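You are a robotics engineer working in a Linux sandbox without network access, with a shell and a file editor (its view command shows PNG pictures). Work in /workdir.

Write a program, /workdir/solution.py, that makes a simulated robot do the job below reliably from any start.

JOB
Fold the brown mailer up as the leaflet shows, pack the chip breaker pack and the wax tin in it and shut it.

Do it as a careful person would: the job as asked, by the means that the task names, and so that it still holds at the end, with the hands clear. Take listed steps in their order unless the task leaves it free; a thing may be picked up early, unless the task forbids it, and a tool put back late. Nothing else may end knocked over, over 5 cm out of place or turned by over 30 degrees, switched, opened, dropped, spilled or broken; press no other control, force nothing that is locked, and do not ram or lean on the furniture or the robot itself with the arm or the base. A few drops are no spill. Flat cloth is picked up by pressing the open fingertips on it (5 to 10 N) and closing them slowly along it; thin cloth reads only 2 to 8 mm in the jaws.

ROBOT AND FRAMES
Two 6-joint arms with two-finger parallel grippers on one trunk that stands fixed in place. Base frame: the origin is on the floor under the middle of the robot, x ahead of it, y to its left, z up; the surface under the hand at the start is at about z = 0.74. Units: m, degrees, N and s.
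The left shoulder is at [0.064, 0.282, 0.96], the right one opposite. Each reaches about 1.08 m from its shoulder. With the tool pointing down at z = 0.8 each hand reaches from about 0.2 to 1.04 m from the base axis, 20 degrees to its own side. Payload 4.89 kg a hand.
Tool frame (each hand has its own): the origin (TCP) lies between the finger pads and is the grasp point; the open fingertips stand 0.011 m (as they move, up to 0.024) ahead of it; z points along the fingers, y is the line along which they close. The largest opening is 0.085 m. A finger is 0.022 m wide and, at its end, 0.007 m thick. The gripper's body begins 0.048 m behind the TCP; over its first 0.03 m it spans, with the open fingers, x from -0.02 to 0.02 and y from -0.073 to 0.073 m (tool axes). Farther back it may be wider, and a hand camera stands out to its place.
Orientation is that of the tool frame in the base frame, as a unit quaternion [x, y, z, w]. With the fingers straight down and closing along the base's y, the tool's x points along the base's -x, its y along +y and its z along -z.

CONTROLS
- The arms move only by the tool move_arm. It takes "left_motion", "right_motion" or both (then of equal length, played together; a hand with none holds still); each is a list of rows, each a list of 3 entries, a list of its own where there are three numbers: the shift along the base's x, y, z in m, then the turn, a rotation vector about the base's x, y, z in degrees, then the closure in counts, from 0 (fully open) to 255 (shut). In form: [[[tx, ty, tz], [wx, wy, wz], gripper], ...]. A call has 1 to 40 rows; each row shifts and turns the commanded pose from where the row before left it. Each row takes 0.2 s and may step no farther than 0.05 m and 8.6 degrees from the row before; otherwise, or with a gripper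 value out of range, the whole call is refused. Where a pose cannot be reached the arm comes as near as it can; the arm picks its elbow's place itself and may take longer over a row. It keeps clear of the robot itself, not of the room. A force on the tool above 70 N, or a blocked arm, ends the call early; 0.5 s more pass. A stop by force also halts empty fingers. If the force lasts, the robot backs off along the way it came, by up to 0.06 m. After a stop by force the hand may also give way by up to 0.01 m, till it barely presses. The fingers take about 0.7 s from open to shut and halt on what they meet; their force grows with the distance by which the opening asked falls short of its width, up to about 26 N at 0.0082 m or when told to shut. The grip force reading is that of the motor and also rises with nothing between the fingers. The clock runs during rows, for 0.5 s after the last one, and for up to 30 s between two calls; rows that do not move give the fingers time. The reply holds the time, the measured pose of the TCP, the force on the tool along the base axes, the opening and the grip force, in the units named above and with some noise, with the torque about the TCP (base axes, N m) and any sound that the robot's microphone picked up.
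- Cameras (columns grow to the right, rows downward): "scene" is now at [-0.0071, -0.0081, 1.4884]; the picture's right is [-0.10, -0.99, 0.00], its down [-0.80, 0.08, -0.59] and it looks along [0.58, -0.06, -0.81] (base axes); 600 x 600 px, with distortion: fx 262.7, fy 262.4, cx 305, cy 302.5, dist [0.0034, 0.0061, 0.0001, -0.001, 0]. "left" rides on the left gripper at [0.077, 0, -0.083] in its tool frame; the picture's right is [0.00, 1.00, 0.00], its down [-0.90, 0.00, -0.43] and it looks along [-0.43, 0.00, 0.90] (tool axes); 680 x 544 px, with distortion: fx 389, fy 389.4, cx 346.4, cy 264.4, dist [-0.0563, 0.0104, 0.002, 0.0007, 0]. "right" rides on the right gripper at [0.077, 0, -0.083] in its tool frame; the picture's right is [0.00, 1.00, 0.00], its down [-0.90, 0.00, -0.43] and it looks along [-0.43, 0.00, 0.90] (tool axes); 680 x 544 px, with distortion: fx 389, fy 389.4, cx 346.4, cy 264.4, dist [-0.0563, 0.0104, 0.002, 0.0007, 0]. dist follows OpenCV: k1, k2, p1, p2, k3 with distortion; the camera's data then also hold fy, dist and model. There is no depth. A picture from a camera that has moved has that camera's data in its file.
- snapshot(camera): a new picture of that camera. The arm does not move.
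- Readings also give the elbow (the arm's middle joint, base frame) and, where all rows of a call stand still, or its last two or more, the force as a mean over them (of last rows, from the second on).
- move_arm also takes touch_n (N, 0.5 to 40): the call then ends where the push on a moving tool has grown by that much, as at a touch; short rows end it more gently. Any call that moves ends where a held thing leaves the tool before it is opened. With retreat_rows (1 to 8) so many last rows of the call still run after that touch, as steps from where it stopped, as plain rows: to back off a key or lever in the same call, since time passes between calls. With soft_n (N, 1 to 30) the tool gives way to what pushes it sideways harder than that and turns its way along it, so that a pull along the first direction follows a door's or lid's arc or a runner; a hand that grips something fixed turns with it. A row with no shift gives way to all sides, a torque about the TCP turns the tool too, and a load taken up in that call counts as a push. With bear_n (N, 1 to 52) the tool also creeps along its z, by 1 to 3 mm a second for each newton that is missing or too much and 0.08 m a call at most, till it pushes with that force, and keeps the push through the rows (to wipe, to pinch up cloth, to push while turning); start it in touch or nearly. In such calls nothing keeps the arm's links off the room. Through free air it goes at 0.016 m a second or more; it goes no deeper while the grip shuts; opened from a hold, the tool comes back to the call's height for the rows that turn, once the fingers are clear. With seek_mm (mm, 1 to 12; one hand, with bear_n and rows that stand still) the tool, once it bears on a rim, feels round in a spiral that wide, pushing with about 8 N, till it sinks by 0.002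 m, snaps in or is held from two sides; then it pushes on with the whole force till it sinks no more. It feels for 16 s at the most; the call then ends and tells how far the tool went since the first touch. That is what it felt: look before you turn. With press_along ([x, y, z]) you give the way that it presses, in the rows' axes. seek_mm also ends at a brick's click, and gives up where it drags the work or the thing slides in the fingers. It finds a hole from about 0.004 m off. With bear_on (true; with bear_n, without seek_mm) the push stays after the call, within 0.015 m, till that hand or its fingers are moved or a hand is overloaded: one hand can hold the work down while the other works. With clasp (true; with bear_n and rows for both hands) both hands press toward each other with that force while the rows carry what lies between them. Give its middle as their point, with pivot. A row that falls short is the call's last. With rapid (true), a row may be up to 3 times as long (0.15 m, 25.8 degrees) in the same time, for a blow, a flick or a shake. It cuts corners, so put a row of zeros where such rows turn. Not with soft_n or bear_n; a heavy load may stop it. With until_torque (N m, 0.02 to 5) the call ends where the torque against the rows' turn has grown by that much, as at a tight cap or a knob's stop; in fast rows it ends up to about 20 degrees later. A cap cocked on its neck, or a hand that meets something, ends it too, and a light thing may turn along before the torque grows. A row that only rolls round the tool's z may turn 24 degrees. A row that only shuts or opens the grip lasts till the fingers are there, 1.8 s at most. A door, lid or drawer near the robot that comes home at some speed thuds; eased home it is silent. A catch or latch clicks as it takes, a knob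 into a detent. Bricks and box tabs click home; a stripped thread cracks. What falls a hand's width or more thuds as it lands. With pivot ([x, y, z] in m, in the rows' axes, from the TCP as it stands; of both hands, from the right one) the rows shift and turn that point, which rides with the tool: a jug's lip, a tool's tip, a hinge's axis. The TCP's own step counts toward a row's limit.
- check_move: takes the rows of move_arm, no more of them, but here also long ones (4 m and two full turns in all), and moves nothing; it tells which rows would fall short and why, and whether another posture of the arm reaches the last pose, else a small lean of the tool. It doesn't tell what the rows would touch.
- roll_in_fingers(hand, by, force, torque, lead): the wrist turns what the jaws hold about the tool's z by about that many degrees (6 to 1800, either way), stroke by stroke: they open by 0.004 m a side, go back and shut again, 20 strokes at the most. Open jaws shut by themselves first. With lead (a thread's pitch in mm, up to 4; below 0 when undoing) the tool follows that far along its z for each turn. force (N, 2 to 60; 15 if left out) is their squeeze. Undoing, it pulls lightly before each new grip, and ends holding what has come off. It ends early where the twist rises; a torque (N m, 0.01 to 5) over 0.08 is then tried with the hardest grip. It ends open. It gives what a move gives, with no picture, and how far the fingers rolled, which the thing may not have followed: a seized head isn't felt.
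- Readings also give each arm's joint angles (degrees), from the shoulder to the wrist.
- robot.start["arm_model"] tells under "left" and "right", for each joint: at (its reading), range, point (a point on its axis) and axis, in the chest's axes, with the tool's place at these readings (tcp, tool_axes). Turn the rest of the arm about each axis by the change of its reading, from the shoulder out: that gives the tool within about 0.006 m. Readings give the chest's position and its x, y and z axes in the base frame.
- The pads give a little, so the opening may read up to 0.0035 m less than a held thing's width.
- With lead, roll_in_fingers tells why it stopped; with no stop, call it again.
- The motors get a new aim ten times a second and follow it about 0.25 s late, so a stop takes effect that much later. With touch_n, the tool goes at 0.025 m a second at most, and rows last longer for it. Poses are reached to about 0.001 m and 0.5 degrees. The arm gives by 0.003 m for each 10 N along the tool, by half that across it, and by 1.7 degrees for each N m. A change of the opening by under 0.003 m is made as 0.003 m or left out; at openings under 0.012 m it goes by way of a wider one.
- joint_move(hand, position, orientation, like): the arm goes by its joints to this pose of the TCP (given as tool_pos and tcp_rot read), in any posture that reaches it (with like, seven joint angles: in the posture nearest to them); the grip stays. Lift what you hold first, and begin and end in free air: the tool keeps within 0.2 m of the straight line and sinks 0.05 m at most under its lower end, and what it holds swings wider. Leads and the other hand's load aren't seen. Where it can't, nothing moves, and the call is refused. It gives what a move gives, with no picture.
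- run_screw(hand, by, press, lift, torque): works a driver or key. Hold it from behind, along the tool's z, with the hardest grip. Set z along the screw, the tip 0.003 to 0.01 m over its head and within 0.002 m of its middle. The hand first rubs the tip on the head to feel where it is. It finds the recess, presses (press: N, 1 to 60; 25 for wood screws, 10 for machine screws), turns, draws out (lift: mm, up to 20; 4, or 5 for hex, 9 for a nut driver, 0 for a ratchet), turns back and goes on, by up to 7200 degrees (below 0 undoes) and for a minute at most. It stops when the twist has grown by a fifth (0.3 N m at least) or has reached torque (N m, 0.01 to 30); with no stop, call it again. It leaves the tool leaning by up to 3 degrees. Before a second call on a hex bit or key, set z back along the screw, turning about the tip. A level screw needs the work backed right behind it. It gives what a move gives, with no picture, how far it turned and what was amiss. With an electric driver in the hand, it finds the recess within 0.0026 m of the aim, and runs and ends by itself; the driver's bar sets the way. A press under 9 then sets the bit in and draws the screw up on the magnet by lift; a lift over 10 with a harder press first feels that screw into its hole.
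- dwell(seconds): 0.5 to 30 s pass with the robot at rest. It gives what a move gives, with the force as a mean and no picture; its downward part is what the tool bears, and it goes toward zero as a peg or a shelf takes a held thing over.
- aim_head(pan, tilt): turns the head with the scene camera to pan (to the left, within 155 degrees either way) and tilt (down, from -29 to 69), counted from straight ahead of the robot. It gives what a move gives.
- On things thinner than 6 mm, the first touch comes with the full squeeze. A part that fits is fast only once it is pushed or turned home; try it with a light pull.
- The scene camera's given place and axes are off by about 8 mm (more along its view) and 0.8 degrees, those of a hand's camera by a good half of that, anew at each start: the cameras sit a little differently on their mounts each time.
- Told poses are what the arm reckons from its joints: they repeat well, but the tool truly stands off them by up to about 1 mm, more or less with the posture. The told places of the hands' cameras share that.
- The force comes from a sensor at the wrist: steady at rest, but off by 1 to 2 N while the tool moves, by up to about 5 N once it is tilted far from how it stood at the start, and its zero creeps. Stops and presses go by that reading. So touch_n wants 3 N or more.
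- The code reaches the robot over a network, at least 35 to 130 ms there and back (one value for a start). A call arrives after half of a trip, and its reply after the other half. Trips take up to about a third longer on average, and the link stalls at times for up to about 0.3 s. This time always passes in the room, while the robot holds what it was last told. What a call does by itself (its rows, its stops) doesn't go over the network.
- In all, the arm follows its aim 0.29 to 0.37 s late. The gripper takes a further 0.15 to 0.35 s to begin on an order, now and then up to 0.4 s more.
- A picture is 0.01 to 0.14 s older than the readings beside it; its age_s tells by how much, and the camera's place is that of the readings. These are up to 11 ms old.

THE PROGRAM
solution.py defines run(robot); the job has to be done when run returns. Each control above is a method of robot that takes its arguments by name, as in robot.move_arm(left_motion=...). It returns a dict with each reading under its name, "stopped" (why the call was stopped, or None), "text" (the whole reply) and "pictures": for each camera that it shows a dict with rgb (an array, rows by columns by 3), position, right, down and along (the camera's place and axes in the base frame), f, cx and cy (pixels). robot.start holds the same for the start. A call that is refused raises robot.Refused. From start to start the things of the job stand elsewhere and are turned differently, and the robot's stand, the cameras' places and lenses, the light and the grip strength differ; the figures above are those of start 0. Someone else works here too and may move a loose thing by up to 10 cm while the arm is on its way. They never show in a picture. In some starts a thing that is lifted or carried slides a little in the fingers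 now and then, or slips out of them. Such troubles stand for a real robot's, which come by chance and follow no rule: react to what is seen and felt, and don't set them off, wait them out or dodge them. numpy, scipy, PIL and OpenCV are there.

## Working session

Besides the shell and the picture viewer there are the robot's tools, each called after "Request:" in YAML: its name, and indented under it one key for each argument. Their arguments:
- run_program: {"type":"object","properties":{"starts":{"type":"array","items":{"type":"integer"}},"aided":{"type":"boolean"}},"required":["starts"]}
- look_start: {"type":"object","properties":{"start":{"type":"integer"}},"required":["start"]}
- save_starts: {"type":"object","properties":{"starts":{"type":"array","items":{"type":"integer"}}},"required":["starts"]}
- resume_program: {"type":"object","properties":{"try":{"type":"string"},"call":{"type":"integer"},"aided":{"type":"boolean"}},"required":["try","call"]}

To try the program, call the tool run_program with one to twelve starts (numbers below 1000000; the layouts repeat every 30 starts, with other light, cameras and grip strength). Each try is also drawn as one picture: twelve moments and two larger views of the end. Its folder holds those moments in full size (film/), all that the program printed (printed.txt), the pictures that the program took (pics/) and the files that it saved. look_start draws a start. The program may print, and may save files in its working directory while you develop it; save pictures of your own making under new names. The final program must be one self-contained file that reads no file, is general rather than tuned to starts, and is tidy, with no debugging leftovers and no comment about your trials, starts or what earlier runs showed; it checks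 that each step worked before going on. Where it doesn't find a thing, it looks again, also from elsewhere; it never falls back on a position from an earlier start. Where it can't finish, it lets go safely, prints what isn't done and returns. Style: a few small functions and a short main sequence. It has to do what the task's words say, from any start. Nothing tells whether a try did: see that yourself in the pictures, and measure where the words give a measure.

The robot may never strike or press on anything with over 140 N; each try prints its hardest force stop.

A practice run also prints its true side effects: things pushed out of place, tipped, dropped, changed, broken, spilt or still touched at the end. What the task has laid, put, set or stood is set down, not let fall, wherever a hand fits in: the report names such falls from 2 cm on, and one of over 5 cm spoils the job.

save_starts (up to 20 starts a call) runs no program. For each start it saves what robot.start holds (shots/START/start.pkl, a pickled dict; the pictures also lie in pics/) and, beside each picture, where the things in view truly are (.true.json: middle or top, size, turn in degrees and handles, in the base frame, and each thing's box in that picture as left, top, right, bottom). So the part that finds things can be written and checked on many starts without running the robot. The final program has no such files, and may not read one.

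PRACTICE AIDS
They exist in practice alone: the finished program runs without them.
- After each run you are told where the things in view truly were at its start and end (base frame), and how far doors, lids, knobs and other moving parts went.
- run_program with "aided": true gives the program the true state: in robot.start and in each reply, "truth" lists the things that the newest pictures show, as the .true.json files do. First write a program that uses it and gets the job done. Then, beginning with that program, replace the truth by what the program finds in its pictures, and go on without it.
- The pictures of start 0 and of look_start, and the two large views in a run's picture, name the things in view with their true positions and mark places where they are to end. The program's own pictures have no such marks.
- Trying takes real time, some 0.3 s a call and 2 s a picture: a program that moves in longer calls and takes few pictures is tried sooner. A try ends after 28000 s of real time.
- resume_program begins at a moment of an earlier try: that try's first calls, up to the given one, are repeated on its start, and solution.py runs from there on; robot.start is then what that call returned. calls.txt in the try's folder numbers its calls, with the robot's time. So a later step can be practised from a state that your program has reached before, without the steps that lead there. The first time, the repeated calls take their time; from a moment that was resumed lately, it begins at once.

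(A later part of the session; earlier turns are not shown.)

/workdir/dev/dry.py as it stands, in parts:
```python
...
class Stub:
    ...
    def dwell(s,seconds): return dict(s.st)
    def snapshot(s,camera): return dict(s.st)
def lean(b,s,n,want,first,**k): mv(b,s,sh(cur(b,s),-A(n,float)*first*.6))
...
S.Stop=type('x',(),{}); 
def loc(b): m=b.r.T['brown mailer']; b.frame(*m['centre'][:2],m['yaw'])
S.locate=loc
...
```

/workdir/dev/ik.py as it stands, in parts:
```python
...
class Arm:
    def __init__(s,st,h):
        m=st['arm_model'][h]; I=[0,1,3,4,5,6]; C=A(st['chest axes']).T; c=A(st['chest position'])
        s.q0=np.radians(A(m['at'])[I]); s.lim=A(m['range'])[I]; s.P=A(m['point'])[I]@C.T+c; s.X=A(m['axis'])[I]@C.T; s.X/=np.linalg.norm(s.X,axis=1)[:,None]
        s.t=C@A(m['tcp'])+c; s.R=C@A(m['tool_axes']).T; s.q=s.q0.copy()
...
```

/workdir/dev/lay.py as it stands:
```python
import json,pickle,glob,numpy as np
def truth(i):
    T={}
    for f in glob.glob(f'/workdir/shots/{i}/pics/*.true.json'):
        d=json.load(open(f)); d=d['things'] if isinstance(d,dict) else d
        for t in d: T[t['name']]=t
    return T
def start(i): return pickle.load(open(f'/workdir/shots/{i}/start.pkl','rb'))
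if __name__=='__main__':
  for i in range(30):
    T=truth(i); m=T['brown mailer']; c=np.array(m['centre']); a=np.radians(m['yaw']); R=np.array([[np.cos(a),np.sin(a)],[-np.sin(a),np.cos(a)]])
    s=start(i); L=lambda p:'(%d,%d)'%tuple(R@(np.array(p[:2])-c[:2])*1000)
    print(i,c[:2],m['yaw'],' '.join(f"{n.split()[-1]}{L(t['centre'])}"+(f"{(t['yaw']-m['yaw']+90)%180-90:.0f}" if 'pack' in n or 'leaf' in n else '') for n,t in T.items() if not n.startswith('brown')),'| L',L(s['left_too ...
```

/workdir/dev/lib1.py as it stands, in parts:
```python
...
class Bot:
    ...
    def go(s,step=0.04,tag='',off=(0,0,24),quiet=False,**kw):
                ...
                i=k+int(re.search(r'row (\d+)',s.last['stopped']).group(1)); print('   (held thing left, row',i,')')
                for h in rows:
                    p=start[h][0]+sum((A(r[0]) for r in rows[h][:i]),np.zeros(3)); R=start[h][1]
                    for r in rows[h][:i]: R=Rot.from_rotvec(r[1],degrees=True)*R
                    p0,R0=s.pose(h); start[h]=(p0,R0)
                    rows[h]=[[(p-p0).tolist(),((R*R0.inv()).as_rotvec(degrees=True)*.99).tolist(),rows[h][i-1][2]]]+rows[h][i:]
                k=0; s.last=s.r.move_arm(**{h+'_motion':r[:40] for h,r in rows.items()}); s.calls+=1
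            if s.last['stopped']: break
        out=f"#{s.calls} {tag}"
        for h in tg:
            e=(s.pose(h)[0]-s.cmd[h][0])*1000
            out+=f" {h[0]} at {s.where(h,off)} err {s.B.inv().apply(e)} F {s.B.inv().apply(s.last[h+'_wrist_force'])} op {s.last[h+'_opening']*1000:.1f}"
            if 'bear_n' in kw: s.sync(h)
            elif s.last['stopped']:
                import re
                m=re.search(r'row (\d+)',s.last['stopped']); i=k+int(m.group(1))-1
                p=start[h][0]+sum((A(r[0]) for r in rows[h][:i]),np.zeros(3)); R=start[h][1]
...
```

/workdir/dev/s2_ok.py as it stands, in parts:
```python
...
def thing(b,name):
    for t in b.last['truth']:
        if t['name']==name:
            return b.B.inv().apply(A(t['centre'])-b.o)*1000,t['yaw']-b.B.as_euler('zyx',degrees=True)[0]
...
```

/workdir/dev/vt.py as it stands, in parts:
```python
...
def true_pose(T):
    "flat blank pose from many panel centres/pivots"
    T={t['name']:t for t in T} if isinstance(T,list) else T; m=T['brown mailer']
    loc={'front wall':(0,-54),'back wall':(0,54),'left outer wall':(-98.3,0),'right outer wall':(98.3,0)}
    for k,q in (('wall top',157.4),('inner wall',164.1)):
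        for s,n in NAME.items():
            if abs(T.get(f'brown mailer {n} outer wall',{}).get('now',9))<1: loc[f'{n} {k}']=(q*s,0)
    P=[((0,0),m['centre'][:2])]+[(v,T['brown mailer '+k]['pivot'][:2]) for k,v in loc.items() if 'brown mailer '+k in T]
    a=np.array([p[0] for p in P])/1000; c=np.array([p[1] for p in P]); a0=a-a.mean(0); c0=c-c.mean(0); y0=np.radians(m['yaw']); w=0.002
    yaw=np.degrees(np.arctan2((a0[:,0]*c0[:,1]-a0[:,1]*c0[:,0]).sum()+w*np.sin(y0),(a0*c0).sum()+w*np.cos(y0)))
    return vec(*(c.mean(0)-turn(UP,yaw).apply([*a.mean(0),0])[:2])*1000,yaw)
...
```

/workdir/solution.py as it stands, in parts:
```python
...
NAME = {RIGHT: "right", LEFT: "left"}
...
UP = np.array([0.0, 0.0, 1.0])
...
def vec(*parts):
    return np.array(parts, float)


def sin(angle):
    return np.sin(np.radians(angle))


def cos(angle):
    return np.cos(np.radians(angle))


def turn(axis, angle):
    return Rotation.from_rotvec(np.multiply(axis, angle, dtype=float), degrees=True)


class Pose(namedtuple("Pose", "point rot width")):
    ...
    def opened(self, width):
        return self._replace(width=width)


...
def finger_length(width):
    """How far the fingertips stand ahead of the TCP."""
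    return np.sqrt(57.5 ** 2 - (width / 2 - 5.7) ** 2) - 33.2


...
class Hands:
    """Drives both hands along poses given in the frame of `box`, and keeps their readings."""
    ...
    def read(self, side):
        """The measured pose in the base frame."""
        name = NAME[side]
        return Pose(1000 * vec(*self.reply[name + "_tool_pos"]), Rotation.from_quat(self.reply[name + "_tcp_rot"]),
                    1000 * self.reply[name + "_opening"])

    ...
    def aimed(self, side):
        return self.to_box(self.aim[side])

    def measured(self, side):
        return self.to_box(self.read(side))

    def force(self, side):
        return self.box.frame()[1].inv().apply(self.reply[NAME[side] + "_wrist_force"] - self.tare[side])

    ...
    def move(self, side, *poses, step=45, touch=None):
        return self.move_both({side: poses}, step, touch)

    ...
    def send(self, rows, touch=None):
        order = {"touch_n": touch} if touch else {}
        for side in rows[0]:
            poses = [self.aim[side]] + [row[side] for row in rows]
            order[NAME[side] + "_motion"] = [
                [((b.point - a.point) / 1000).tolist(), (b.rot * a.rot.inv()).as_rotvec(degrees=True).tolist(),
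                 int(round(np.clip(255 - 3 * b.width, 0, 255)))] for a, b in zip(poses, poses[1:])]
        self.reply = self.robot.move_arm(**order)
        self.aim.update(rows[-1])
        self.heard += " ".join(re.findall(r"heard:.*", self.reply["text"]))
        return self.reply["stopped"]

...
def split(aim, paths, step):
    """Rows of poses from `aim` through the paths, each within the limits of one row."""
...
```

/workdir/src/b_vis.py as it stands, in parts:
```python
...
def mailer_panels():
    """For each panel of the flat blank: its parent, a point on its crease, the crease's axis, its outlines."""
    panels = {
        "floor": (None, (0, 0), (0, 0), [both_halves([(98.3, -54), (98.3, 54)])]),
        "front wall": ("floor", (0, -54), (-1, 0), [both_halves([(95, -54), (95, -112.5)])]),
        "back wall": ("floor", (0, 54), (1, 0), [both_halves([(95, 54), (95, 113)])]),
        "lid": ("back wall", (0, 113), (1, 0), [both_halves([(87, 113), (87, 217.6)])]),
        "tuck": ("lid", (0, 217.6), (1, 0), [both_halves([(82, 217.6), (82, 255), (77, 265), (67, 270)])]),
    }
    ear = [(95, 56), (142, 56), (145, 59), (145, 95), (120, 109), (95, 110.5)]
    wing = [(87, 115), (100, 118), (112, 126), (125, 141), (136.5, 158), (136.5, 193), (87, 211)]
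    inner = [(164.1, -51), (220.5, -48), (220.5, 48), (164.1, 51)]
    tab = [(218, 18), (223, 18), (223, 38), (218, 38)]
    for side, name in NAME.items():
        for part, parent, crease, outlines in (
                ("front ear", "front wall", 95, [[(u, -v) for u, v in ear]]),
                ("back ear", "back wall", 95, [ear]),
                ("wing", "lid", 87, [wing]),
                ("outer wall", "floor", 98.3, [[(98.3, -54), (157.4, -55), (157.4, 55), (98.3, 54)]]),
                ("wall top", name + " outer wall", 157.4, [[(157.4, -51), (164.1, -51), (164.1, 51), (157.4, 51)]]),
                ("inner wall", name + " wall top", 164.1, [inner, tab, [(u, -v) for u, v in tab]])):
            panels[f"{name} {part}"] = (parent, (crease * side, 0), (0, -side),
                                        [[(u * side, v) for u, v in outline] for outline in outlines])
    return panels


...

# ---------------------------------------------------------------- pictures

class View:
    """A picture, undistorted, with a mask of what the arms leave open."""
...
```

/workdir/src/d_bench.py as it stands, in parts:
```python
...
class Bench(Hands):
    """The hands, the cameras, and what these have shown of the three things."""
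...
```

```bash
cd /workdir; cat > dev/spy.py <<'E'


# ================= development wrapper
import pickle, sys, traceback, time as _time
RESUME = None
FIRST, LAST = 0, 99
np.set_printoptions(precision=1, suppress=True, linewidth=250)
_log, _vlog = open('log.txt', 'w'), open('vlog.txt', 'w')
def L(*a):
    print(*a, file=_log, flush=True); print(*a, file=_vlog, flush=True)
def V(*a): print(*a, file=_vlog, flush=True)
def short(n): return ''.join(w[0].upper() if w in ('left', 'right') else w[:3] for w in n.split())
def where():
    f = sys._getframe(); out = []
    while f:
        n = f.f_code.co_name
        if n in ('attempt', 'run', 'spy_attempt'): break
        if n not in ('where', 'g', 'send', 'move', 'move_both', 'spy_send', 'spy_look', 'spy_fit', 'note'): out.append(f'{n}:{f.f_lineno}')
        f = f.f_back
    return '>'.join(reversed(out))
class Spy:
    def __init__(s, robot):
        s.r = robot; s.calls = RESUME['calls'] if RESUME else 0; s.start = dict(robot.start); s.Refused = robot.Refused
        s.T = {}; s.now = {}; s.shown = {}; s.t = 0; s.pics = 0
        if RESUME: s.start.update(RESUME['start'])
        s.note(robot.start)
    def note(s, r):
        s.t = r.get('time', s.t); T = r.get('truth') or []
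        s.now = {t['name']: t for t in T}
        for n, t in s.now.items():
            if 'now' not in t and 'inside' not in n and n in s.T:
                d = 1000 * (vec(*t['centre']) - s.T[n]['centre'])
                if np.linalg.norm(d) > 12: L(f'   MOVED #{s.calls} {n} by', d, 'yaw', t['yaw'] - s.T[n]['yaw'], 'tilt', t.get('tilt'), where())
        s.T.update(s.now)
    def __getattr__(s, name):
        f = getattr(s.r, name)
        def g(**k):
            r = f(**k); s.calls += 1; s.note(r); s.last = r
            if name == 'snapshot': s.pic = r['pictures'][k['camera']]
            return r
        return g
    def angles(s):
        return {n[13:].replace('lid wing', 'wing').replace('tuck flap', 'tuck'): t['now'] for n, t in s.T.items() if 'now' in t and n.startswith('brown')}
    def pose(s):
        T = s.now
        if 'brown mailer' not in T: return None
        m = T['brown mailer']; loc = {'front wall': (0, -54), 'back wall': (0, 54), 'left outer wall': (-98.3, 0), 'right outer wall': (98.3, 0)}
        P = [((0, 0), m['centre'][:2])] + [(v, T['brown mailer ' + k]['pivot'][:2]) for k, v in loc.items() if 'brown mailer ' + k in T]
        a = np.array([p[0] for p in P]) / 1000; c = np.array([p[1] for p in P]); a0 = a - a.mean(0); c0 = c - c.mean(0); y0 = np.radians(m['yaw']); w = 0.01
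        yaw = np.degrees(np.arctan2((a0[:, 0] * c0[:, 1] - a0[:, 1] * c0[:, 0]).sum() + w * np.sin(y0), (a0 * c0).sum() + w * np.cos(y0)))
        return vec(*(c.mean(0) - turn(UP, yaw).apply([*a.mean(0), 0])[:2]) * 1000, yaw)
    def changed(s):
        a = s.angles(); out = ' '.join(f'{short(k)}={v:.0f}' for k, v in sorted(a.items()) if abs(v - s.shown.get(k, 0)) > 1.5)
        s.shown.update({k: v for k, v in a.items() if abs(v - s.shown.get(k, 0)) > 1.5}); return out
_send, _look, _fit, _attempt, _run, _View = Hands.send, Bench.look, fit, attempt, run, View.__init__
def spy_send(b, rows, touch=None):
    stop = _send(b, rows, touch); s = b.robot; txt = ''
    for side in NAME:
        f = b.force(side)
        if side in rows[0] or np.linalg.norm(f) > 6:
            m = b.measured(side); e = m.point - b.aimed(side).point
            txt += f' {NAME[side][0]} {(m.point + m.rot.apply([0, 0, finger_length(min(m.width, 85))]))} F{f} w{m.width:.1f}'
            er = np.degrees((m.rot * b.aimed(side).rot.inv()).magnitude())
            if not stop and (np.linalg.norm(e) > 4.5 or er > 3) and np.linalg.norm(f) < 6 and side in rows[0]: L(f'   SHORT #{s.calls} {NAME[side]}', e, f'{er:.0f}deg', where())
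    heard = re.findall(r"heard:.*", b.reply['text'])
    V(f'#{s.calls} {where()}', re.sub(r'\s+', ' ', txt), s.changed(), *heard)
    if stop: (V if touch and 'held' not in stop else L)(f'   STOP #{s.calls} {stop[:150]}', where())
    elif any('fell short' in l or 'not reach' in l for l in b.reply['text'].split('\n')): L('   TEXT', b.reply['text'][:200])
    if heard: L(f'   #{s.calls}', *heard, where())
    return stop
def spy_view(v, picture, mount, arms):
    _View(v, picture, mount, arms); v.src = dict(picture={k: x for k, x in picture.items() if k != 'rgb'}, arms=arms, call=SPY.calls); v.img = picture['rgb']
_agree = []
def spy_fit(thing, views, play, mounts=(), reaches=None, **k):
    before = dict(thing.state); a = _fit(thing, views, play, mounts, **({'reaches': reaches} if reaches else {}), **k); _agree.append(round(float(a), 2))
    name = {'mailer': 'brown mailer'}.get(thing.name, thing.name); t = SPY.T.get(name); st = thing.state
    if t and thing.name != 'mailer':
        L(f'   fit {thing.name} #{SPY.calls} err', vec(st['x'], st['y']) - 1000 * vec(*t['centre'][:2]), f"{(st['yaw'] - t['yaw'] + 90) % 180 - 90:.0f} z {1000 * t['centre'][2] - 740:.0f} agree {a:.2f}")
    elif thing.name != 'mailer': L(f'   fit {thing.name} #{SPY.calls} agree {a:.2f}')
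    elif mounts or 'lid' not in play:
        p = SPY.pose(); L(f'   fit #{SPY.calls} at', vec(st['x'], st['y'], st['yaw']), 'err', None if p is None else vec(st['x'], st['y'], st['yaw']) - p, f'agree {a:.2f}', *[m for m, _ in mounts])
    return a
def spy_look(b, side, expected=None, **k):
    before = dict(b.mailer.state); del _agree[:]
    try: return _look(b, side, expected, **k)
    finally:
        st = b.mailer.state; p = SPY.pose(); a = SPY.angles(); e = None
        if p is not None: e = vec(st['x'], st['y'], st['yaw']) - p; e[:2] = turn(UP, -p[2]).apply([*e[:2], 0])[:2]
        L(f'   look {NAME[side][0]} #{SPY.calls} err', e, _agree, ' '.join(f"{short(k)}={st[k]:.0f}({a.get(k, np.nan):.0f})" for k in b.mailer.panels if k in st and (k in (expected or {}) or abs(st[k] - a.get(k, st[k])) > 7)))
        pickle.dump(dict(side=side, before=before, after=dict(st), expected=expected, true=p, angles=a, where=where()), open(f'look_{SPY.calls:03d}.pkl', 'wb'))
_view = Bench.view
def spy_bview(b, camera):
    v = _view(b, camera); cv2.imwrite(f'view_{SPY.calls:03d}.png', np.uint8(v.img)[..., ::-1])
    pickle.dump(dict(v.src, camera=camera, mount=b.mounts[camera].copy(), mailer=dict(b.mailer.state), pack=dict(b.pack.state), tin=dict(b.tin.state), T=SPY.T, shoulders=b.shoulders), open(f'view_{SPY.calls:03d}.pkl', 'wb'))
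    return v
def spy_attempt(b, step, *args):
    n = STEPS.index((step, *args))
    if RESUME and n < RESUME['step'] or n < FIRST or n > LAST: return
    if RESUME and n == RESUME['step']:
        for k in ('mailer', 'pack', 'tin'): getattr(b, k).state.update(RESUME[k])
        for k, m in RESUME['mounts'].items(): b.mounts[k][:] = m
        for side in NAME: b.aim[side] = b.aim[side].opened(RESUME['widths'][side])
    fl = lambda d: {k: float(v) for k, v in d.items()}
    open(f'state_{n:02d}.txt', 'w').write(repr(dict(step=n, calls=SPY.calls, time=SPY.t, mailer=fl(b.mailer.state), pack=fl(b.pack.state), tin=fl(b.tin.state), mounts={k: m.tolist() for k, m in b.mounts.items()},
        widths={side: float(b.aim[side].width) for side in NAME}, start={'arm_model': {k: {'point': [list(map(float, SPY.start['arm_model'][k]['point'][0]))]} for k in NAME.values()}})))
    L(f'== {n} {step.__name__} {args} #{SPY.calls} t={SPY.t:.0f}')
    _attempt(b, step, *args)
def print(*a, **k):
    import builtins
    builtins.print(*a, **k)
    if 'file' not in k: L('!!', *a)
def run(robot):
    global SPY
    SPY = Spy(robot)
    try: _run(SPY)
    except Exception: L(traceback.format_exc())
    L(f'END #{SPY.calls} t={SPY.t:.0f}', ' '.join(f'{short(k)}={v:.0f}' for k, v in sorted(SPY.angles().items())))
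Hands.send, Bench.look, fit, attempt, View.__init__, Bench.view = spy_send, spy_look, spy_fit, spy_attempt, spy_view, spy_bview
E
cat > dev/b.sh <<'E'
#!/bin/bash
# b.sh [LAST] [RUN STEP] : dev build; with RUN STEP prints the call number for resume_program
cd /workdir; cat src/[a-e]_*.py dev/spy.py > solution.py
sed -i "s/^FIRST, LAST = 0, 99/FIRST, LAST = 0, ${1:-99}/" solution.py
if [ -n "$2" ]; then python3 - "$2" "$3" <<'P'
import sys,glob
d=glob.glob(f'/workdir/runs/{sys.argv[1]}*')[0]; t=open(f'{d}/state_{int(sys.argv[2]):02d}.txt').read(); s=open('/workdir/solution.py').read()
open('/workdir/solution.py','w').write(s.replace('RESUME = None','RESUME = '+t)); r=eval(t); print(d,'call',r['calls'],'time',r['time'])
P
fi
python3 -m py_compile solution.py && echo ok
E
chmod +x dev/b.sh; dev/b.sh 5; head -5 runs/037_start1/calls.txt; tail -3 runs/037_start1/calls.txt; cat dev/dry.py | head -50; cat dev/ik.py
```

```text
ok
1 2.5 s move_arm
2 2.5 s snapshot
3 5.2 s move_arm
4 6.3 s move_arm
5 8.0 s move_arm
262 630.7 s move_arm
263 633.8 s move_arm
264 633.9 s snapshot
import sys,io,contextlib; sys.path[:0]=['/workdir','/workdir/dev']
import solution as S, numpy as np
from solution import *
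from lay import truth,start
from ik import Arm
class Stub:
    def __init__(s,i):
        s.start=start(i); s.T=truth(i); s.start['truth']=list(s.T.values()); s.st=dict(s.start,text=''); s.rec=[]; s.step=''
    def move_arm(s,**k):
        n=len(k.get('left_motion') or k.get('right_motion'))
        for i in range(n):
            for h in ('left','right'):
                if h+'_motion' in k:
                    r=k[h+'_motion'][i]; s.st[h+'_tool_pos']=A(s.st[h+'_tool_pos'])+r[0]; s.st[h+'_tcp_rot']=(Rot.from_rotvec(r[1],degrees=True)*Rot.from_quat(s.st[h+'_tcp_rot'])).as_quat()
            s.rec.append((s.step,{h:(s.st[h+'_tool_pos'],s.st[h+'_tcp_rot']) for h in ('left','right')}))
        return dict(s.st)
    def dwell(s,seconds): return dict(s.st)
    def snapshot(s,camera): return dict(s.st)
def lean(b,s,n,want,first,**k): mv(b,s,sh(cur(b,s),-A(n,float)*first*.6))
S.lean_on=lean; S.need=lambda *a:0; S.F=lambda b,s:A([30.,-30,30])*0+A([0,0,23])
S.Stop=type('x',(),{}); 
def loc(b): m=b.r.T['brown mailer']; b.frame(*m['centre'][:2],m['yaw'])
S.locate=loc
def pry(b,s,pt,n,m,R,rad,N,over,sp,top):
    n=A(n,float); m=A(m,float); p=tip(A((*pt,0))+11*n,R); mv(b,s,[sh(p,(0,0,25)),p]+[sh(p,m*(rad*cos(a)-rad)+UP*rad*sin(a)) for a in (top/2,top)]+[sh(p,12*m)]); return np.zeros(3)
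S.pry=pry
def seq(b):
    loc(b)
    for n,f in [('park',lambda:mv(b,1,park(1),park(-1))),('crease',lambda:back_crease(b)),('front',lambda:front_wall(b)),('back',lambda:back_wall(b)),('over',lambda:back_over(b)),
      ('earsR',lambda:(hold(b,-1),ears(b,1),unhold(b,-1),mv(b,-1,park(-1)))),('earsL',lambda:(hold(b,1),ears(b,-1))),('upL',lambda:side_up(b,-1)),('square',lambda:(unhold(b,1),square(b,1))),('lockL',lambda:side_lock(b,-1)),
      ('upR',lambda:(up(b,1,80),hold(b,-1),side_up(b,1))),('lockR',lambda:(side_lock(b,1),unhold(b,-1),mv(b,1,park(1),park(-1)))),('wingL',lambda:wing(b,-1)),('wingR',lambda:wing(b,1)),('tuck',lambda:tuck(b)),('shut',lambda:shut(b))]:
        b.r.step=n; f()
def segd(P,Q):
    f=lambda P:np.vstack([np.linspace(a,b,8) for a,b in zip(P[:-1],P[1:])]); return np.linalg.norm(f(P)[:,None]-f(Q)[None],axis=2).min()
for i in map(int,sys.argv[1:]):
    r=Stub(i); b=Bot(r)
    with contextlib.redirect_stdout(io.StringIO()): seq(b)
    arms={h:Arm(r.start,h) for h in ('left','right')}; bad={}
    for step,d in r.rec[::2]:
        for h,(p,q) in d.items():
            e=arms[h].ik(A(p),Rot.from_quat(q).as_matrix()); m=arms[h].margin()
            if e>0.002: bad[step+h[0]+'reach']=min(bad.get(step+h[0]+'reach',0),-e*1000)
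            if m.min()<8: k=f'{step}.{h[0]}{m.argmin()}'; bad[k]=min(bad.get(k,99),m.min())
            if abs(np.sin(arms[h].q[4]))<0.25: k=f'{step}.{h[0]}sing'; bad[k]=min(bad.get(k,99),np.degrees(abs(np.sin(arms[h].q[4]))))
        x=segd(arms['left'].J[2:6],arms['right'].J[2:6])*1000
        if x<160: bad[step+'.arms']=min(bad.get(step+'.arms',999),x)
    m=r.T['brown mailer']; print(i,m['centre'],m['yaw'],len(r.rec),' '.join(f'{k}:{v:.0f}' for k,v in bad.items()),flush=True)
import numpy as np
from scipy.spatial.transform import Rotation as Rot
A=np.array
def rod(ax,a):
    K=A([[0,-ax[2],ax[1]],[ax[2],0,-ax[0]],[-ax[1],ax[0],0]]); return np.eye(3)+np.sin(a)*K+(1-np.cos(a))*K@K
class Arm:
    def __init__(s,st,h):
        m=st['arm_model'][h]; I=[0,1,3,4,5,6]; C=A(st['chest axes']).T; c=A(st['chest position'])
        s.q0=np.radians(A(m['at'])[I]); s.lim=A(m['range'])[I]; s.P=A(m['point'])[I]@C.T+c; s.X=A(m['axis'])[I]@C.T; s.X/=np.linalg.norm(s.X,axis=1)[:,None]
        s.t=C@A(m['tcp'])+c; s.R=C@A(m['tool_axes']).T; s.q=s.q0.copy()
    def fk(s,q):
        R=np.eye(3); t=np.zeros(3); P=[]; X=[]
        for i in range(6):
            P.append(R@s.P[i]+t); X.append(R@s.X[i]); r=rod(s.X[i],q[i]-s.q0[i]); t=R@(s.P[i]-r@s.P[i])+t; R=R@r
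        return R@s.t+t,R@s.R,A(P),A(X)
    def ik(s,p,R):
        for k in range(30):
            t,Q,P,X=s.fk(s.q); e=np.r_[p-t,Rot.from_matrix(R@Q.T).as_rotvec()]
            if np.abs(e).max()<3e-4: break
            J=np.r_[np.cross(X,t-P).T,X.T]; d=np.linalg.solve(J.T@J+1e-4*np.eye(6),J.T@e); s.q=s.q+d*min(1,0.3/np.abs(d).max())
        s.J=np.vstack([P,t]); return np.abs(e).max()
    def margin(s):
        q=np.degrees(s.q); return np.minimum(q-s.lim[:,0],s.lim[:,1]-q)
```

Request:
run_program:
  starts: [1,11,28]
  aided: true

```text
start 1: the program ran to its end; ended at 240 s after 121 calls; force stops 0; side effects: none; picture: runs/039_start1/film.png
truly, at the start (base frame, m): brown mailer middle [0.402, -0.019, 0.741], turned -88.0 degrees; chip breaker pack middle [0.592, 0.2, 0.748], turned -13.0 degrees; brown mailer inside top [0.406, -0.019, 0.743], turned -88.0 degrees; wax tin middle [0.635, -0.208, 0.748], turned 15.0 degrees; brown mailer left lid wing middle [0.564, 0.096, 0.741], turned to 0.0 degrees (shut 90.0, open 0.0); brown mailer left back ear middle [0.48, 0.103, 0.741], turned to 0.0 degrees (shut 90.0, open 0.0); brown mailer left wall top middle [0.396, 0.142, 0.741], turned to 0.0 degrees (shut 90.0, open 0.0); brown mailer left inner wall middle [0.395, 0.174, 0.741], turned to 0.0 degrees (shut 90.0, open 0.0); brown mailer left outer wall middle [0.397, 0.109, 0.741], turned to -0.0 degrees (shut 90.0, open 0.0); brown mailer lid middle [0.567, -0.013, 0.741], turned to -0.0 degrees (shut 90.0, open 0.0); brown mailer back wall middle [0.486, -0.016, 0.741], turned to -0.0 degrees (shut 90.0, open 0.0); mailer leaflet middle [0.806, -0.058, 0.873], turned -89.0 degrees; brown mailer tuck flap middle [0.645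, -0.01, 0.741], turned to -0.0 degrees (shut 90.0, open 0.0); brown mailer right lid wing middle [0.572, -0.121, 0.741], turned to 0.0 degrees (shut 90.0, open 0.0); ball of twine middle [0.855, -0.36, 0.775], turned -90.0 degrees; brown mailer left front ear middle [0.315, 0.097, 0.741], turned to -0.0 degrees (shut 90.0, open 0.0)
truly, at the end (base frame, m): brown mailer middle [0.42, -0.033, 0.742], turned -86.0 degrees; chip breaker pack middle [0.592, 0.2, 0.748], turned -13.0 degrees; brown mailer inside top [0.424, -0.033, 0.743], turned -86.0 degrees; wax tin middle [0.55, -0.238, 0.748], turned 15.0 degrees; brown mailer right lid wing middle [0.504, -0.137, 0.851], turned to 1.3 degrees (shut 90.0, open 0.0); brown mailer left lid wing middle [0.49, 0.08, 0.851], turned to 0.2 degrees (shut 90.0, open 0.0); brown mailer tuck flap middle [0.512, -0.027, 0.927], turned to 1.5 degrees (shut 90.0, open 0.0); brown mailer lid middle [0.497, -0.028, 0.851], turned to 1.3 degrees (shut 90.0, open 0.0); brown mailer right back ear middle [0.488, -0.148, 0.769], turned to -1.0 degrees (shut 90.0, open 0.0); brown mailer left back ear middle [0.473, 0.089, 0.769], turned to -1.0 degrees (shut 90.0, open 0.0); brown mailer left front ear middle [0.353, 0.081, 0.769], turned to -0.1 degrees (shut 90.0, open 0.0); brown mailer right front ear middle [0.368, -0.156, 0.769], turned to -0.1 degrees (shut 90.0, open 0.0); brown mailer right inner wall middle [0.432, -0.226, 0.742], turned to -0.0 degrees (shut 90.0, open 0.0); brown mailer left inner wall middle [0.408, 0.159, 0.742], turned to -0.0 degrees (shut 90.0, open 0.0); brown mailer right wall top middle [0.43, -0.194, 0.742], turned to 0.6 degrees (shut 90.0, open 0.0); brown mailer left wall top middle [0.41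, 0.127, 0.742], turned to 1.3 degrees (shut 90.0, open 0.0)
truly, parts that move: brown mailer left lid wing turns from 90 (shut) to 0 (open) degrees: 0 at the start, 0 to 0.2 on the way, 0.2 at the end; brown mailer left back ear turns from 90 (shut) to 0 (open) degrees: 0 at the start, -1 to 0.1 on the way, -1 at the end; brown mailer left wall top turns from 90 (shut) to 0 (open) degrees: 0 at the start, 0 to 1.4 on the way, 1.3 at the end; brown mailer left inner wall turns from 90 (shut) to 0 (open) degrees: 0 at the start, 0 to 0 on the way, -0 at the end; brown mailer left outer wall turns from 90 (shut) to 0 (open) degrees: -0 at the start, -0.2 to 1.2 on the way, -0.1 at the end; brown mailer lid turns from 90 (shut) to 0 (open) degrees: -0 at the start, -0 to 9.8 on the way, 1.3 at the end; brown mailer back wall turns from 90 (shut) to 0 (open) degrees: -0 at the start, -0 to 135 on the way, 77.4 at the end; brown mailer tuck flap turns from 90 (shut) to 0 (open) degrees: -0 at the start, -0 to 1.9 on the way, 1.5 at the end
The mailer is folded, packed and shut.

start 11: the program ran to its end; ended at 194 s after 105 calls; force stops 4, the hardest at 70 N; side effects: none; picture: runs/039_start11/film.png
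truly, at the start (base frame, m): brown mailer middle [0.325, -0.061, 0.741], turned -123.0 degrees; chip breaker pack middle [0.48, 0.229, 0.748], turned -161.0 degrees; brown mailer inside top [0.328, -0.063, 0.743], turned -123.0 degrees; wax tin middle [0.662, -0.294, 0.748], turned 105.0 degrees; ball of twine middle [0.805, -0.31, 0.775], turned -90.0 degrees; brown mailer tuck flap middle [0.529, -0.194, 0.741], turned to -0.0 degrees (shut 90.0, open 0.0); mailer leaflet middle [0.77, 0.025, 0.873], turned -88.0 degrees; brown mailer lid middle [0.463, -0.151, 0.741], turned to -0.0 degrees (shut 90.0, open 0.0); brown mailer right lid wing middle [0.404, -0.242, 0.741], turned to 0.0 degrees (shut 90.0, open 0.0); brown mailer left lid wing middle [0.523, -0.061, 0.741], turned to 0.0 degrees (shut 90.0, open 0.0); brown mailer left inner wall middle [0.431, 0.101, 0.741], turned to 0.0 degrees (shut 90.0, open 0.0); brown mailer left wall top middle [0.413, 0.074, 0.741], turned to 0.0 degrees (shut 90.0, open 0.0); brown mailer left back ear middle [0.459, -0.006, 0.741], turned to 0.0 degrees (shut 90.0, open 0.0); brown mailer left outer wall middle [0.395, 0.046, 0.741], turned to -0.0 degrees (shut 90.0, open 0.0); brown mailer back wall middle [0.395, -0.106, 0.741], turned to -0.0 degrees (shut 90.0, open 0.0); brown mailer right back ear middle [0.329, -0.205, 0.741], turned to 0.0 degrees (shut 90.0, open 0.0)
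truly, at the end (base frame, m): brown mailer middle [0.373, -0.112, 0.755], turned -87.0 degrees; chip breaker pack middle [0.48, 0.229, 0.748], turned -161.0 degrees; brown mailer inside top [0.377, -0.112, 0.755], turned -87.0 degrees; wax tin middle [0.662, -0.294, 0.748], turned 105.0 degrees; brown mailer right inner wall middle [0.383, -0.305, 0.756], turned to -0.0 degrees (shut 90.0, open 0.0); brown mailer left inner wall middle [0.363, 0.08, 0.755], turned to -0.0 degrees (shut 90.0, open 0.0); brown mailer right wall top middle [0.381, -0.273, 0.755], turned to 1.1 degrees (shut 90.0, open 0.0); brown mailer left wall top middle [0.365, 0.048, 0.755], turned to 0.4 degrees (shut 90.0, open 0.0); brown mailer right front ear middle [0.299, -0.235, 0.775], turned to 0.0 degrees (shut 90.0, open 0.0); brown mailer left front ear middle [0.287, 0.002, 0.775], turned to 0.0 degrees (shut 90.0, open 0.0); brown mailer right outer wall middle [0.38, -0.24, 0.755], turned to 0.3 degrees (shut 90.0, open 0.0); brown mailer left outer wall middle [0.366, 0.015, 0.755], turned to 0.2 degrees (shut 90.0, open 0.0); brown mailer right back ear middle [0.459, -0.227, 0.742], turned to 0.2 degrees (shut 90.0, open 0.0); brown mailer left back ear middle [0.447, 0.01, 0.742], turned to 0.1 degrees (shut 90.0, open 0.0); brown mailer front wall middle [0.292, -0.117, 0.775], turned to 0.8 degrees (shut 90.0, open 0.0); brown mailer right lid wing middle [0.543, -0.212, 0.742], turned to 0.3 degrees (shut 90.0, open 0.0)
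truly, parts that move: brown mailer tuck flap turns from 90 (shut) to 0 (open) degrees: -0 at the start, -0 to -0 on the way, -0 at the end; brown mailer lid turns from 90 (shut) to 0 (open) degrees: -0 at the start, -0.1 to 0.5 on the way, -0.1 at the end; brown mailer right lid wing turns from 90 (shut) to 0 (open) degrees: 0 at the start, 0 to 0.3 on the way, 0.3 at the end; brown mailer left lid wing turns from 90 (shut) to 0 (open) degrees: 0 at the start, 0 to 0.2 on the way, 0.2 at the end; brown mailer left inner wall turns from 90 (shut) to 0 (open) degrees: 0 at the start, 0 to 0 on the way, -0 at the end; brown mailer left wall top turns from 90 (shut) to 0 (open) degrees: 0 at the start, 0 to 0.4 on the way, 0.4 at the end; brown mailer left back ear turns from 90 (shut) to 0 (open) degrees: 0 at the start, 0 to 0.1 on the way, 0.1 at the end; brown mailer left outer wall turns from 90 (shut) to 0 (open) degrees: -0 at the start, -0 to 0.6 on the way, 0.2 at the end
raise_front_wall: stopped in row 2 (right hand): the force on the tool passed its limit at 70 N (the readings are from after the stop); the commanded pose is now the measured one
raise_front_wall: stopped in row 2 (right hand): the force on the tool passed its limit at 70 N (the readings are from after the stop); the commanded pose is now the measured one
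raise_front_wall: stopped in row 2 (right hand): the force on the tool passed its limit at 70 N (the readings are from after the stop); the commanded pose is now the measured one
raise_front_wall: there is nothing under the fingers
Stopped: raise_front_wall keeps failing. Not done: raise_front_wall, raise_back_wall, set_back_wall, fold_ears, fold_ears, raise_side, lock_side, raise_side, lock_side, pack_breakers, pack_tin, fold_wing, fold_wing, bend_tuck, shut_lid

start 28: the program ran to its end; ended at 274 s after 145 calls; force stops 0; side effects: none; picture: runs/039_start28/film.png
truly, at the start (base frame, m): brown mailer middle [0.658, 0.009, 0.741], turned -98.0 degrees; chip breaker pack middle [0.833, 0.181, 0.748], turned -8.0 degrees; brown mailer inside top [0.662, 0.008, 0.743], turned -98.0 degrees; wax tin middle [0.428, -0.188, 0.748], turned -173.0 degrees; brown mailer left front ear middle [0.594, 0.138, 0.741], turned to -0.0 degrees (shut 90.0, open 0.0); brown mailer right front ear middle [0.56, -0.097, 0.741], turned to -0.0 degrees (shut 90.0, open 0.0); brown mailer right inner wall middle [0.631, -0.183, 0.741], turned to 0.0 degrees (shut 90.0, open 0.0); brown mailer left wall top middle [0.681, 0.168, 0.741], turned to 0.0 degrees (shut 90.0, open 0.0); brown mailer left inner wall middle [0.686, 0.2, 0.741], turned to 0.0 degrees (shut 90.0, open 0.0); brown mailer right wall top middle [0.636, -0.151, 0.741], turned to 0.0 degrees (shut 90.0, open 0.0); brown mailer left outer wall middle [0.676, 0.135, 0.741], turned to -0.0 degrees (shut 90.0, open 0.0); brown mailer right outer wall middle [0.64, -0.118, 0.741], turned to -0.0 degrees (shut 90.0, open 0.0); brown mailer front wall middle [0.576, 0.02, 0.741], turned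 to 0.0 degrees (shut 90.0, open 0.0); brown mailer right back ear middle [0.723, -0.12, 0.741], turned to 0.0 degrees (shut 90.0, open 0.0); brown mailer left back ear middle [0.756, 0.115, 0.741], turned to 0.0 degrees (shut 90.0, open 0.0); brown mailer back wall middle [0.741, -0.003, 0.741], turned to -0.0 degrees (shut 90.0, open 0.0)
truly, at the end (base frame, m): brown mailer middle [0.67, -0.021, 0.752], turned -93.0 degrees; chip breaker pack middle [0.833, 0.181, 0.748], turned -8.0 degrees; brown mailer inside top [0.675, -0.021, 0.753], turned -93.0 degrees; wax tin middle [0.428, -0.188, 0.748], turned -173.0 degrees; brown mailer left front ear middle [0.623, 0.1, 0.791], turned to -0.1 degrees (shut 90.0, open 0.0); brown mailer left inner wall middle [0.681, 0.172, 0.753], turned to -0.0 degrees (shut 90.0, open 0.0); brown mailer left wall top middle [0.679, 0.14, 0.752], turned to 0.4 degrees (shut 90.0, open 0.0); brown mailer left outer wall middle [0.677, 0.107, 0.752], turned to 0.1 degrees (shut 90.0, open 0.0); brown mailer left back ear middle [0.758, 0.093, 0.743], turned to 0.1 degrees (shut 90.0, open 0.0); brown mailer front wall middle [0.617, -0.018, 0.792], turned to 77.9 degrees (shut 90.0, open 0.0); brown mailer left lid wing middle [0.841, 0.079, 0.747], turned to 0.2 degrees (shut 90.0, open 0.0); brown mailer back wall middle [0.753, -0.025, 0.743], turned to 13.9 degrees (shut 90.0, open 0.0); walnut brace middle [0.887, 0.325, 0.75], turned -43.0 degrees; brown mailer lid middle [0.834, -0.03, 0.747], turned to 0.1 degrees (shut 90.0, open 0.0); walnut brace middle [0.918, 0.359, 0.75], turned -44.0 degrees; brown mailer right front ear middle [0.611, -0.137, 0.791], turned to -0.1 degrees (shut 90.0, open 0.0)
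truly, parts that move: brown mailer left front ear turns from 90 (shut) to 0 (open) degrees: -0 at the start, -0.1 to -0 on the way, -0.1 at the end; brown mailer right front ear turns from 90 (shut) to 0 (open) degrees: -0 at the start, -0.1 to -0 on the way, -0.1 at the end; brown mailer right inner wall turns from 90 (shut) to 0 (open) degrees: 0 at the start, 0 to 0 on the way, -0 at the end; brown mailer left wall top turns from 90 (shut) to 0 (open) degrees: 0 at the start, 0 to 0.4 on the way, 0.4 at the end; brown mailer left inner wall turns from 90 (shut) to 0 (open) degrees: 0 at the start, 0 to 0 on the way, -0 at the end; brown mailer right wall top turns from 90 (shut) to 0 (open) degrees: 0 at the start, 0 to 0.4 on the way, 0.3 at the end; brown mailer left outer wall turns from 90 (shut) to 0 (open) degrees: -0 at the start, -0 to 1.1 on the way, 0.1 at the end; brown mailer right outer wall turns from 90 (shut) to 0 (open) degrees: -0 at the start, -0 to 1.4 on the way, 0.1 at the end
raise_back_wall: the back wall stands at only 15 degrees
raise_back_wall: the back wall stands at only 16 degrees
raise_back_wall: the back wall stands at only 16 degrees
raise_back_wall: the back wall stands at only 15 degrees
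Stopped: raise_back_wall keeps failing. Not done: raise_back_wall, set_back_wall, fold_ears, fold_ears, raise_side, lock_side, raise_side, lock_side, pack_breakers, pack_tin, fold_wing, fold_wing, bend_tuck, shut_lid
```

```bash
cd /workdir; for i in 1 11 28; do echo "--- $i"; cut -c1-220 runs/039_start$i/log.txt | head -48; done
```

```text
--- 1
== 0 make_room () #0 t=0
   fit #2 at [393.   -7.8 -88.2] err [-9.  11.2 -0.2] agree 0.95
   MOVED #10 brown mailer by [16. -1.  1.] yaw -3.0 tilt 0 make_room:631
   fit #13 at [410.2  -9.4 -90.8] err [-8.8 10.6  0.2] agree 0.96
   MOVED #21 brown mailer by [ 0. 16.  0.] yaw -2.0 tilt 0 make_room:631
   fit #24 at [410.9   7.7 -93.6] err [-8.1 11.7 -0.6] agree 0.95
   MOVED #32 brown mailer by [ -5. -21.   1.] yaw 6.0 tilt 0 make_room:631
   fit #35 at [405.6 -15.6 -86.5] err [-8.1 10.4 -0.3] agree 0.94
   MOVED #36 walnut brace by [  0. -92.   0.] yaw 3.0 tilt 0 withdraw:612
== 1 calibrate () #37 t=62
   fit #46 at [411.9 -24.5 -86.1] err [-2.1  1.5  0.2] agree 0.51
   fit #46 at [414.4 -25.8 -86.4] err [ 0.4  0.2 -0. ] agree 0.98 [ 3.8 -1.9 -0.6 -0.2  0.2  0.2]
   fit #46 at [407.  -21.2 -86.5] err [-7.   4.8 -0.2] agree 0.17
   fit #46 at [413.2 -24.  -86.7] err [-0.8  2.  -0.4] agree 0.98 [ 2.1 -4.3 -0.8 -0.4 -0.5  0.3]
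== 2 break_back_crease () #48 t=76
   look r #55 err [ 0.5  0.5 -0.1] [0.98] 
   MOVED #63 brown mailer by [12.  1. 32.] yaw -1.0 tilt 37 break_back_crease:719>pry:704
   MOVED #65 brown mailer by [ -9.   0. -21.] yaw 0.0 tilt 13 break_back_crease:719>pry:708
== 3 raise_front_wall () #67 t=112
   MOVED #70 brown mailer by [ -1.   0. -13.] yaw 0.0 tilt 0 raise_front_wall:732>hold:668>press:660>push:520
   look r #73 err [ 1.   0.3 -0.1] [0.91] 
   look r #88 err [ 0.1  1.  -0.1] [0.94] frowal=78(78)
   MOVED #90 brown mailer by [ 1.  0. 13.] yaw 0.0 tilt 13 withdraw:612
== 4 raise_back_wall () #90 t=166
   look r #97 err [ 0.4  1.  -0.1] [0.93] 
   MOVED #98 wax tin by [-85. -30.   0.] yaw 0.0 tilt 0 raise_back_wall:751
   look r #104 err [ 0.4 -0.2  0.1] [0.95] bacwal=42(44)
== 5 set_back_wall () #106 t=204
   MOVED #107 walnut brace by [  3. -46.   0.] yaw 1.0 tilt 0 set_back_wall:767>hold:666
   look r #112 err [ 0.4  0.6 -0.2] [0.98] 
   look r #119 err [ 0.3  0.5 -0.1] [0.97] bacwal=78(77)
!! The mailer is folded, packed and shut.
END #121 t=240 bacwal=77 frowal=78 Lbacear=-1 Lfroear=-0 Linnwal=-0 Loutwal=-0 Lwaltop=1 Lwin=0 lid=1 Rbacear=-1 Rfroear=-0 Rinnwal=-0 Routwal=0 Rwaltop=1 Rwin=1 tuc=2
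--- 11
== 0 make_room () #0 t=0
   fit #2 at [ 332.3  -71.9 -122.9] err [  7.3 -10.9   0.1] agree 0.83
   MOVED #10 brown mailer by [ 24. -41.   1.] yaw 28.0 tilt 0 make_room:631
   MOVED #12 walnut brace by [  3. -46.   0.] yaw 2.0 tilt 0 make_room:622>find:577
   fit #13 at [ 355.3 -113.6  -94.5] err [  6.1 -11.5   0.4] agree 1.00
   MOVED #20 brown mailer by [12. -2.  1.] yaw 6.0 tilt 0 make_room:631
   fit #23 at [ 367.6 -115.4  -88.9] err [  6.5 -11.5   0.1] agree 1.00
   fit #33 at [ 374.6 -116.   -86.7] err [  6.7 -11.    0.4] agree 1.00
== 1 calibrate () #35 t=68
   fit #44 at [ 370.4 -105.6  -87.6] err [ 2.4 -0.9 -0.5] agree 0.39
   fit #44 at [ 368.1 -104.3  -87. ] err [0.1 0.4 0.1] agree 0.98 [-2.   1.3  7.3 -0.2  0.4 -0.3]
   fit #44 at [ 367.8 -107.2  -87.2] err [-0.2 -2.5 -0.1] agree 0.48
   fit #44 at [ 368.4 -105.   -87.2] err [ 0.4 -0.4 -0.1] agree 0.98 [-6.2 -0.   2.9 -0.2 -0.4 -0.1]
== 2 break_back_crease () #46 t=83
   look r #53 err [ 0.4 -1.1  0.1] [0.98] 
   MOVED #60 brown mailer by [11.  1. 32.] yaw 0.0 tilt 37 break_back_crease:719>pry:704
   MOVED #62 brown mailer by [-10.  -1. -20.] yaw 0.0 tilt 13 break_back_crease:719>pry:708
== 3 raise_front_wall () #64 t=119
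   MOVED #67 brown mailer by [ -1.   0. -13.] yaw 0.0 tilt 0 raise_front_wall:732>hold:668>press:660>push:520
   look r #71 err [ 0.2 -1.   0.1] [0.96] 
   STOP #73 stopped in row 2 (right hand): the force on the tool passed its limit at 70 N (the readings are from after the stop); the commanded pose is now the me raise_front_wall:734>pry:693>push:520
!! raise_front_wall: stopped in row 2 (right hand): the force on the tool passed its limit at 70 N (the readings are from after the stop); the commanded pose is now the measured one
   MOVED #76 brown mailer by [ 2.  0. 13.] yaw 0.0 tilt 13 withdraw:612
   MOVED #79 brown mailer by [ -2.  -1. -13.] yaw 0.0 tilt 0 raise_front_wall:732>hold:668>press:660>push:520
   look r #82 err [ 0.1 -0.6  0.1] [0.97] 
   STOP #84 stopped in row 2 (right hand): the force on the tool passed its limit at 70 N (the readings are from after the stop); the commanded pose is now the me raise_front_wall:734>pry:693>push:520
!! raise_front_wall: stopped in row 2 (right hand): the force on the tool passed its limit at 70 N (the readings are from after the stop); the commanded pose is now the measured one
   MOVED #87 brown mailer by [ 2.  0. 13.] yaw 0.0 tilt 13 withdraw:612
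   MOVED #90 brown mailer by [ -2.   0. -13.] yaw 0.0 tilt 0 raise_front_wall:732>hold:668>press:660>push:520
   look r #93 err [ 0.3 -0.1  0.1] [0.98] 
   STOP #95 stopped in row 2 (right hand): the force on the tool passed its limit at 70 N (the readings are from after the stop); the commanded pose is now the me raise_front_wall:734>pry:693>push:520
   STOP #96 stopped in row 1 (right hand): the force on the tool passed its limit at 70 N (the readings are from after the stop); the commanded pose is now the me raise_front_wall:734>pry:693>push:520>press_again:511
!! raise_front_wall: stopped in row 2 (right hand): the force on the tool passed its limit at 70 N (the readings are from after the stop); the commanded pose is now the measured one
   MOVED #98 brown mailer by [ 2.  0. 14.] yaw 0.0 tilt 14 withdraw:612
   SHORT #98 left [-1.8  1.2 11.3] 1deg withdraw:612
   SHORT #99 left [-1.   1.8 10.6] 1deg raise_front_wall:732>hold:666
   SHORT #100 left [-1.4  1.3 11. ] 1deg raise_front_wall:732>hold:668>press:657
   MOVED #102 brown mailer by [ -2.   0. -12.] yaw 0.0 tilt 1 raise_front_wall:732>hold:668>press:660>push:520
!! raise_front_wall: there is nothing under the fingers
   MOVED #105 brown mailer by [ 2.  1. 14.] yaw 0.0 tilt 14 withdraw:612
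!! Stopped: raise_front_wall keeps failing. Not done: raise_front_wall, raise_back_wall, set_back_wall, fold_ears, fold_ears, raise_side, lock_side, raise_side, lock_side, pack_breakers, pack_tin, fold_wing, fold_wing, b
END #105 t=194 bacwal=14 frowal=1 Lbacear=0 Lfroear=0 Linnwal=-0 Loutwal=0 Lwaltop=0 Lwin=0 lid=-0 Rbacear=0 Rfroear=0 Rinnwal=-0 Routwal=0 Rwaltop=1 Rwin=0 tuc=-0
--- 28
== 0 make_room () #0 t=0
   fit #2 at [659.4  13.1 -98.2] err [ 1.4  4.1 -0.2] agree 0.83
   fit #14 at [660.8   4.9 -95.8] err [1.8 4.9 0.2] agree 0.86
   fit #25 at [661.3  -2.6 -93.4] err [ 1.3  4.4 -0.4] agree 0.85
== 1 calibrate () #27 t=47
   fit #36 at [657.7 -11.4 -92.9] err [-2.3 -4.4  0.4] agree 0.37
   fit #36 at [659.7  -9.6 -93. ] err [-0.3 -2.6  0.4] agree 0.93 [ 2.1  0.5 -5.2 -0.5  0.6 -0.3]
   fit #36 at [663.2  -3.1 -93.1] err [3.2 3.9 0.2] agree 0.32
   fit #36 at [660.1  -5.2 -93.6] err [ 0.1  1.8 -0.2] agree 0.83 [ 1.1  3.6  5.6  0.1 -0.1  0.1]
== 2 break_back_crease () #38 t=62
   look r #46 err [ 2.2 -0.2  0.2] [0.85] 
   MOVED #52 brown mailer by [12. -1. 33.] yaw 0.0 tilt 37 break_back_crease:719>pry:704
   MOVED #54 brown mailer by [-10.   0. -21.] yaw 0.0 tilt 13 break_back_crease:719>pry:708
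== 3 raise_front_wall () #56 t=100
   MOVED #59 brown mailer by [ -2.   0. -13.] yaw 0.0 tilt 0 raise_front_wall:732>hold:668>press:660>push:520
   look r #63 err [ 2.4 -0.2  0.2] [0.88] 
   look r #78 err [2.8 0.  0.2] [0.9] frowal=78(78)
   MOVED #80 brown mailer by [ 2.  0. 13.] yaw 0.0 tilt 13 withdraw:612
== 4 raise_back_wall () #80 t=156
   look r #87 err [ 3.1 -0.2  0. ] [0.96] 
   SHORT #88 right [ 28.4 -18.  201.3] 1deg raise_back_wall:751
   SHORT #89 right [ 29.1 -18.2 201.8] 1deg raise_back_wall:752
   SHORT #91 right [ 29.8 -18.1 200.9] 1deg raise_back_wall:754
   SHORT #92 right [ -1.2 123.1 258.6] 21deg raise_back_wall:755>verify:680>withdraw:612
   SHORT #93 right [ -1.  123.  258.4] 21deg raise_back_wall:755>verify:681>look:592>view_from:570
   look r #94 err [3.7 3.5 0.2] [1.0] bacwal=15(13)
!! raise_back_wall: the back wall stands at only 15 degrees
   SHORT #95 right [ -2.6 118.6 259.7] 21deg withdraw:612
   MOVED #96 brown mailer by [ 2.  0. 14.] yaw 0.0 tilt 14 withdraw:612
   SHORT #103 right [ -2.2 118.3 259.7] 21deg raise_back_wall:750>hold:669>look:592>view_from:570
   look r #104 err [4.1 3.8 0.2] [0.99] 
   SHORT #105 right [ 94.  -98.9 534.1] 30deg raise_back_wall:751
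   SHORT #106 right [ 92.5  49.2 435. ] 2deg raise_back_wall:752
   SHORT #108 right [ 43.5 -57.3 372.7] 2deg raise_back_wall:754
   SHORT #109 right [ -7.4  96.6 288.6] 22deg raise_back_wall:755>verify:680>withdraw:612
   SHORT #110 right [ -7.6  96.7 288.2] 22deg raise_back_wall:755>verify:681>look:592>view_from:570
   look r #111 err [3.4 3.6 0.2] [1.0] bacwal=16(14)
!! raise_back_wall: the back wall stands at only 16 degrees
   SHORT #112 right [ -8.   96.5 289.7] 22deg withdraw:612
   MOVED #113 brown mailer by [ 2.  0. 14.] yaw 0.0 tilt 14 withdraw:612
   SHORT #119 right [ -8.1  96.5 289.7] 22deg raise_back_wall:750>hold:669>look:592>view_from:570
   look r #120 err [3.9 3.8 0.2] [0.98] 
   SHORT #121 right [  87.8 -121.5  563.8] 30deg raise_back_wall:751
   SHORT #122 right [ 86.4  31.2 457.4] 3deg raise_back_wall:752
   SHORT #124 right [ 37.3 -72.8 394.4] 4deg raise_back_wall:754
   SHORT #125 right [-13.6  80.9 310.2] 23deg raise_back_wall:755>verify:680>withdraw:612
   SHORT #126 right [-13.8  80.8 309.9] 23deg raise_back_wall:755>verify:681>look:592>view_from:570
   look r #127 err [3.6 4.  0.2] [0.98] bacwal=16(14)
```

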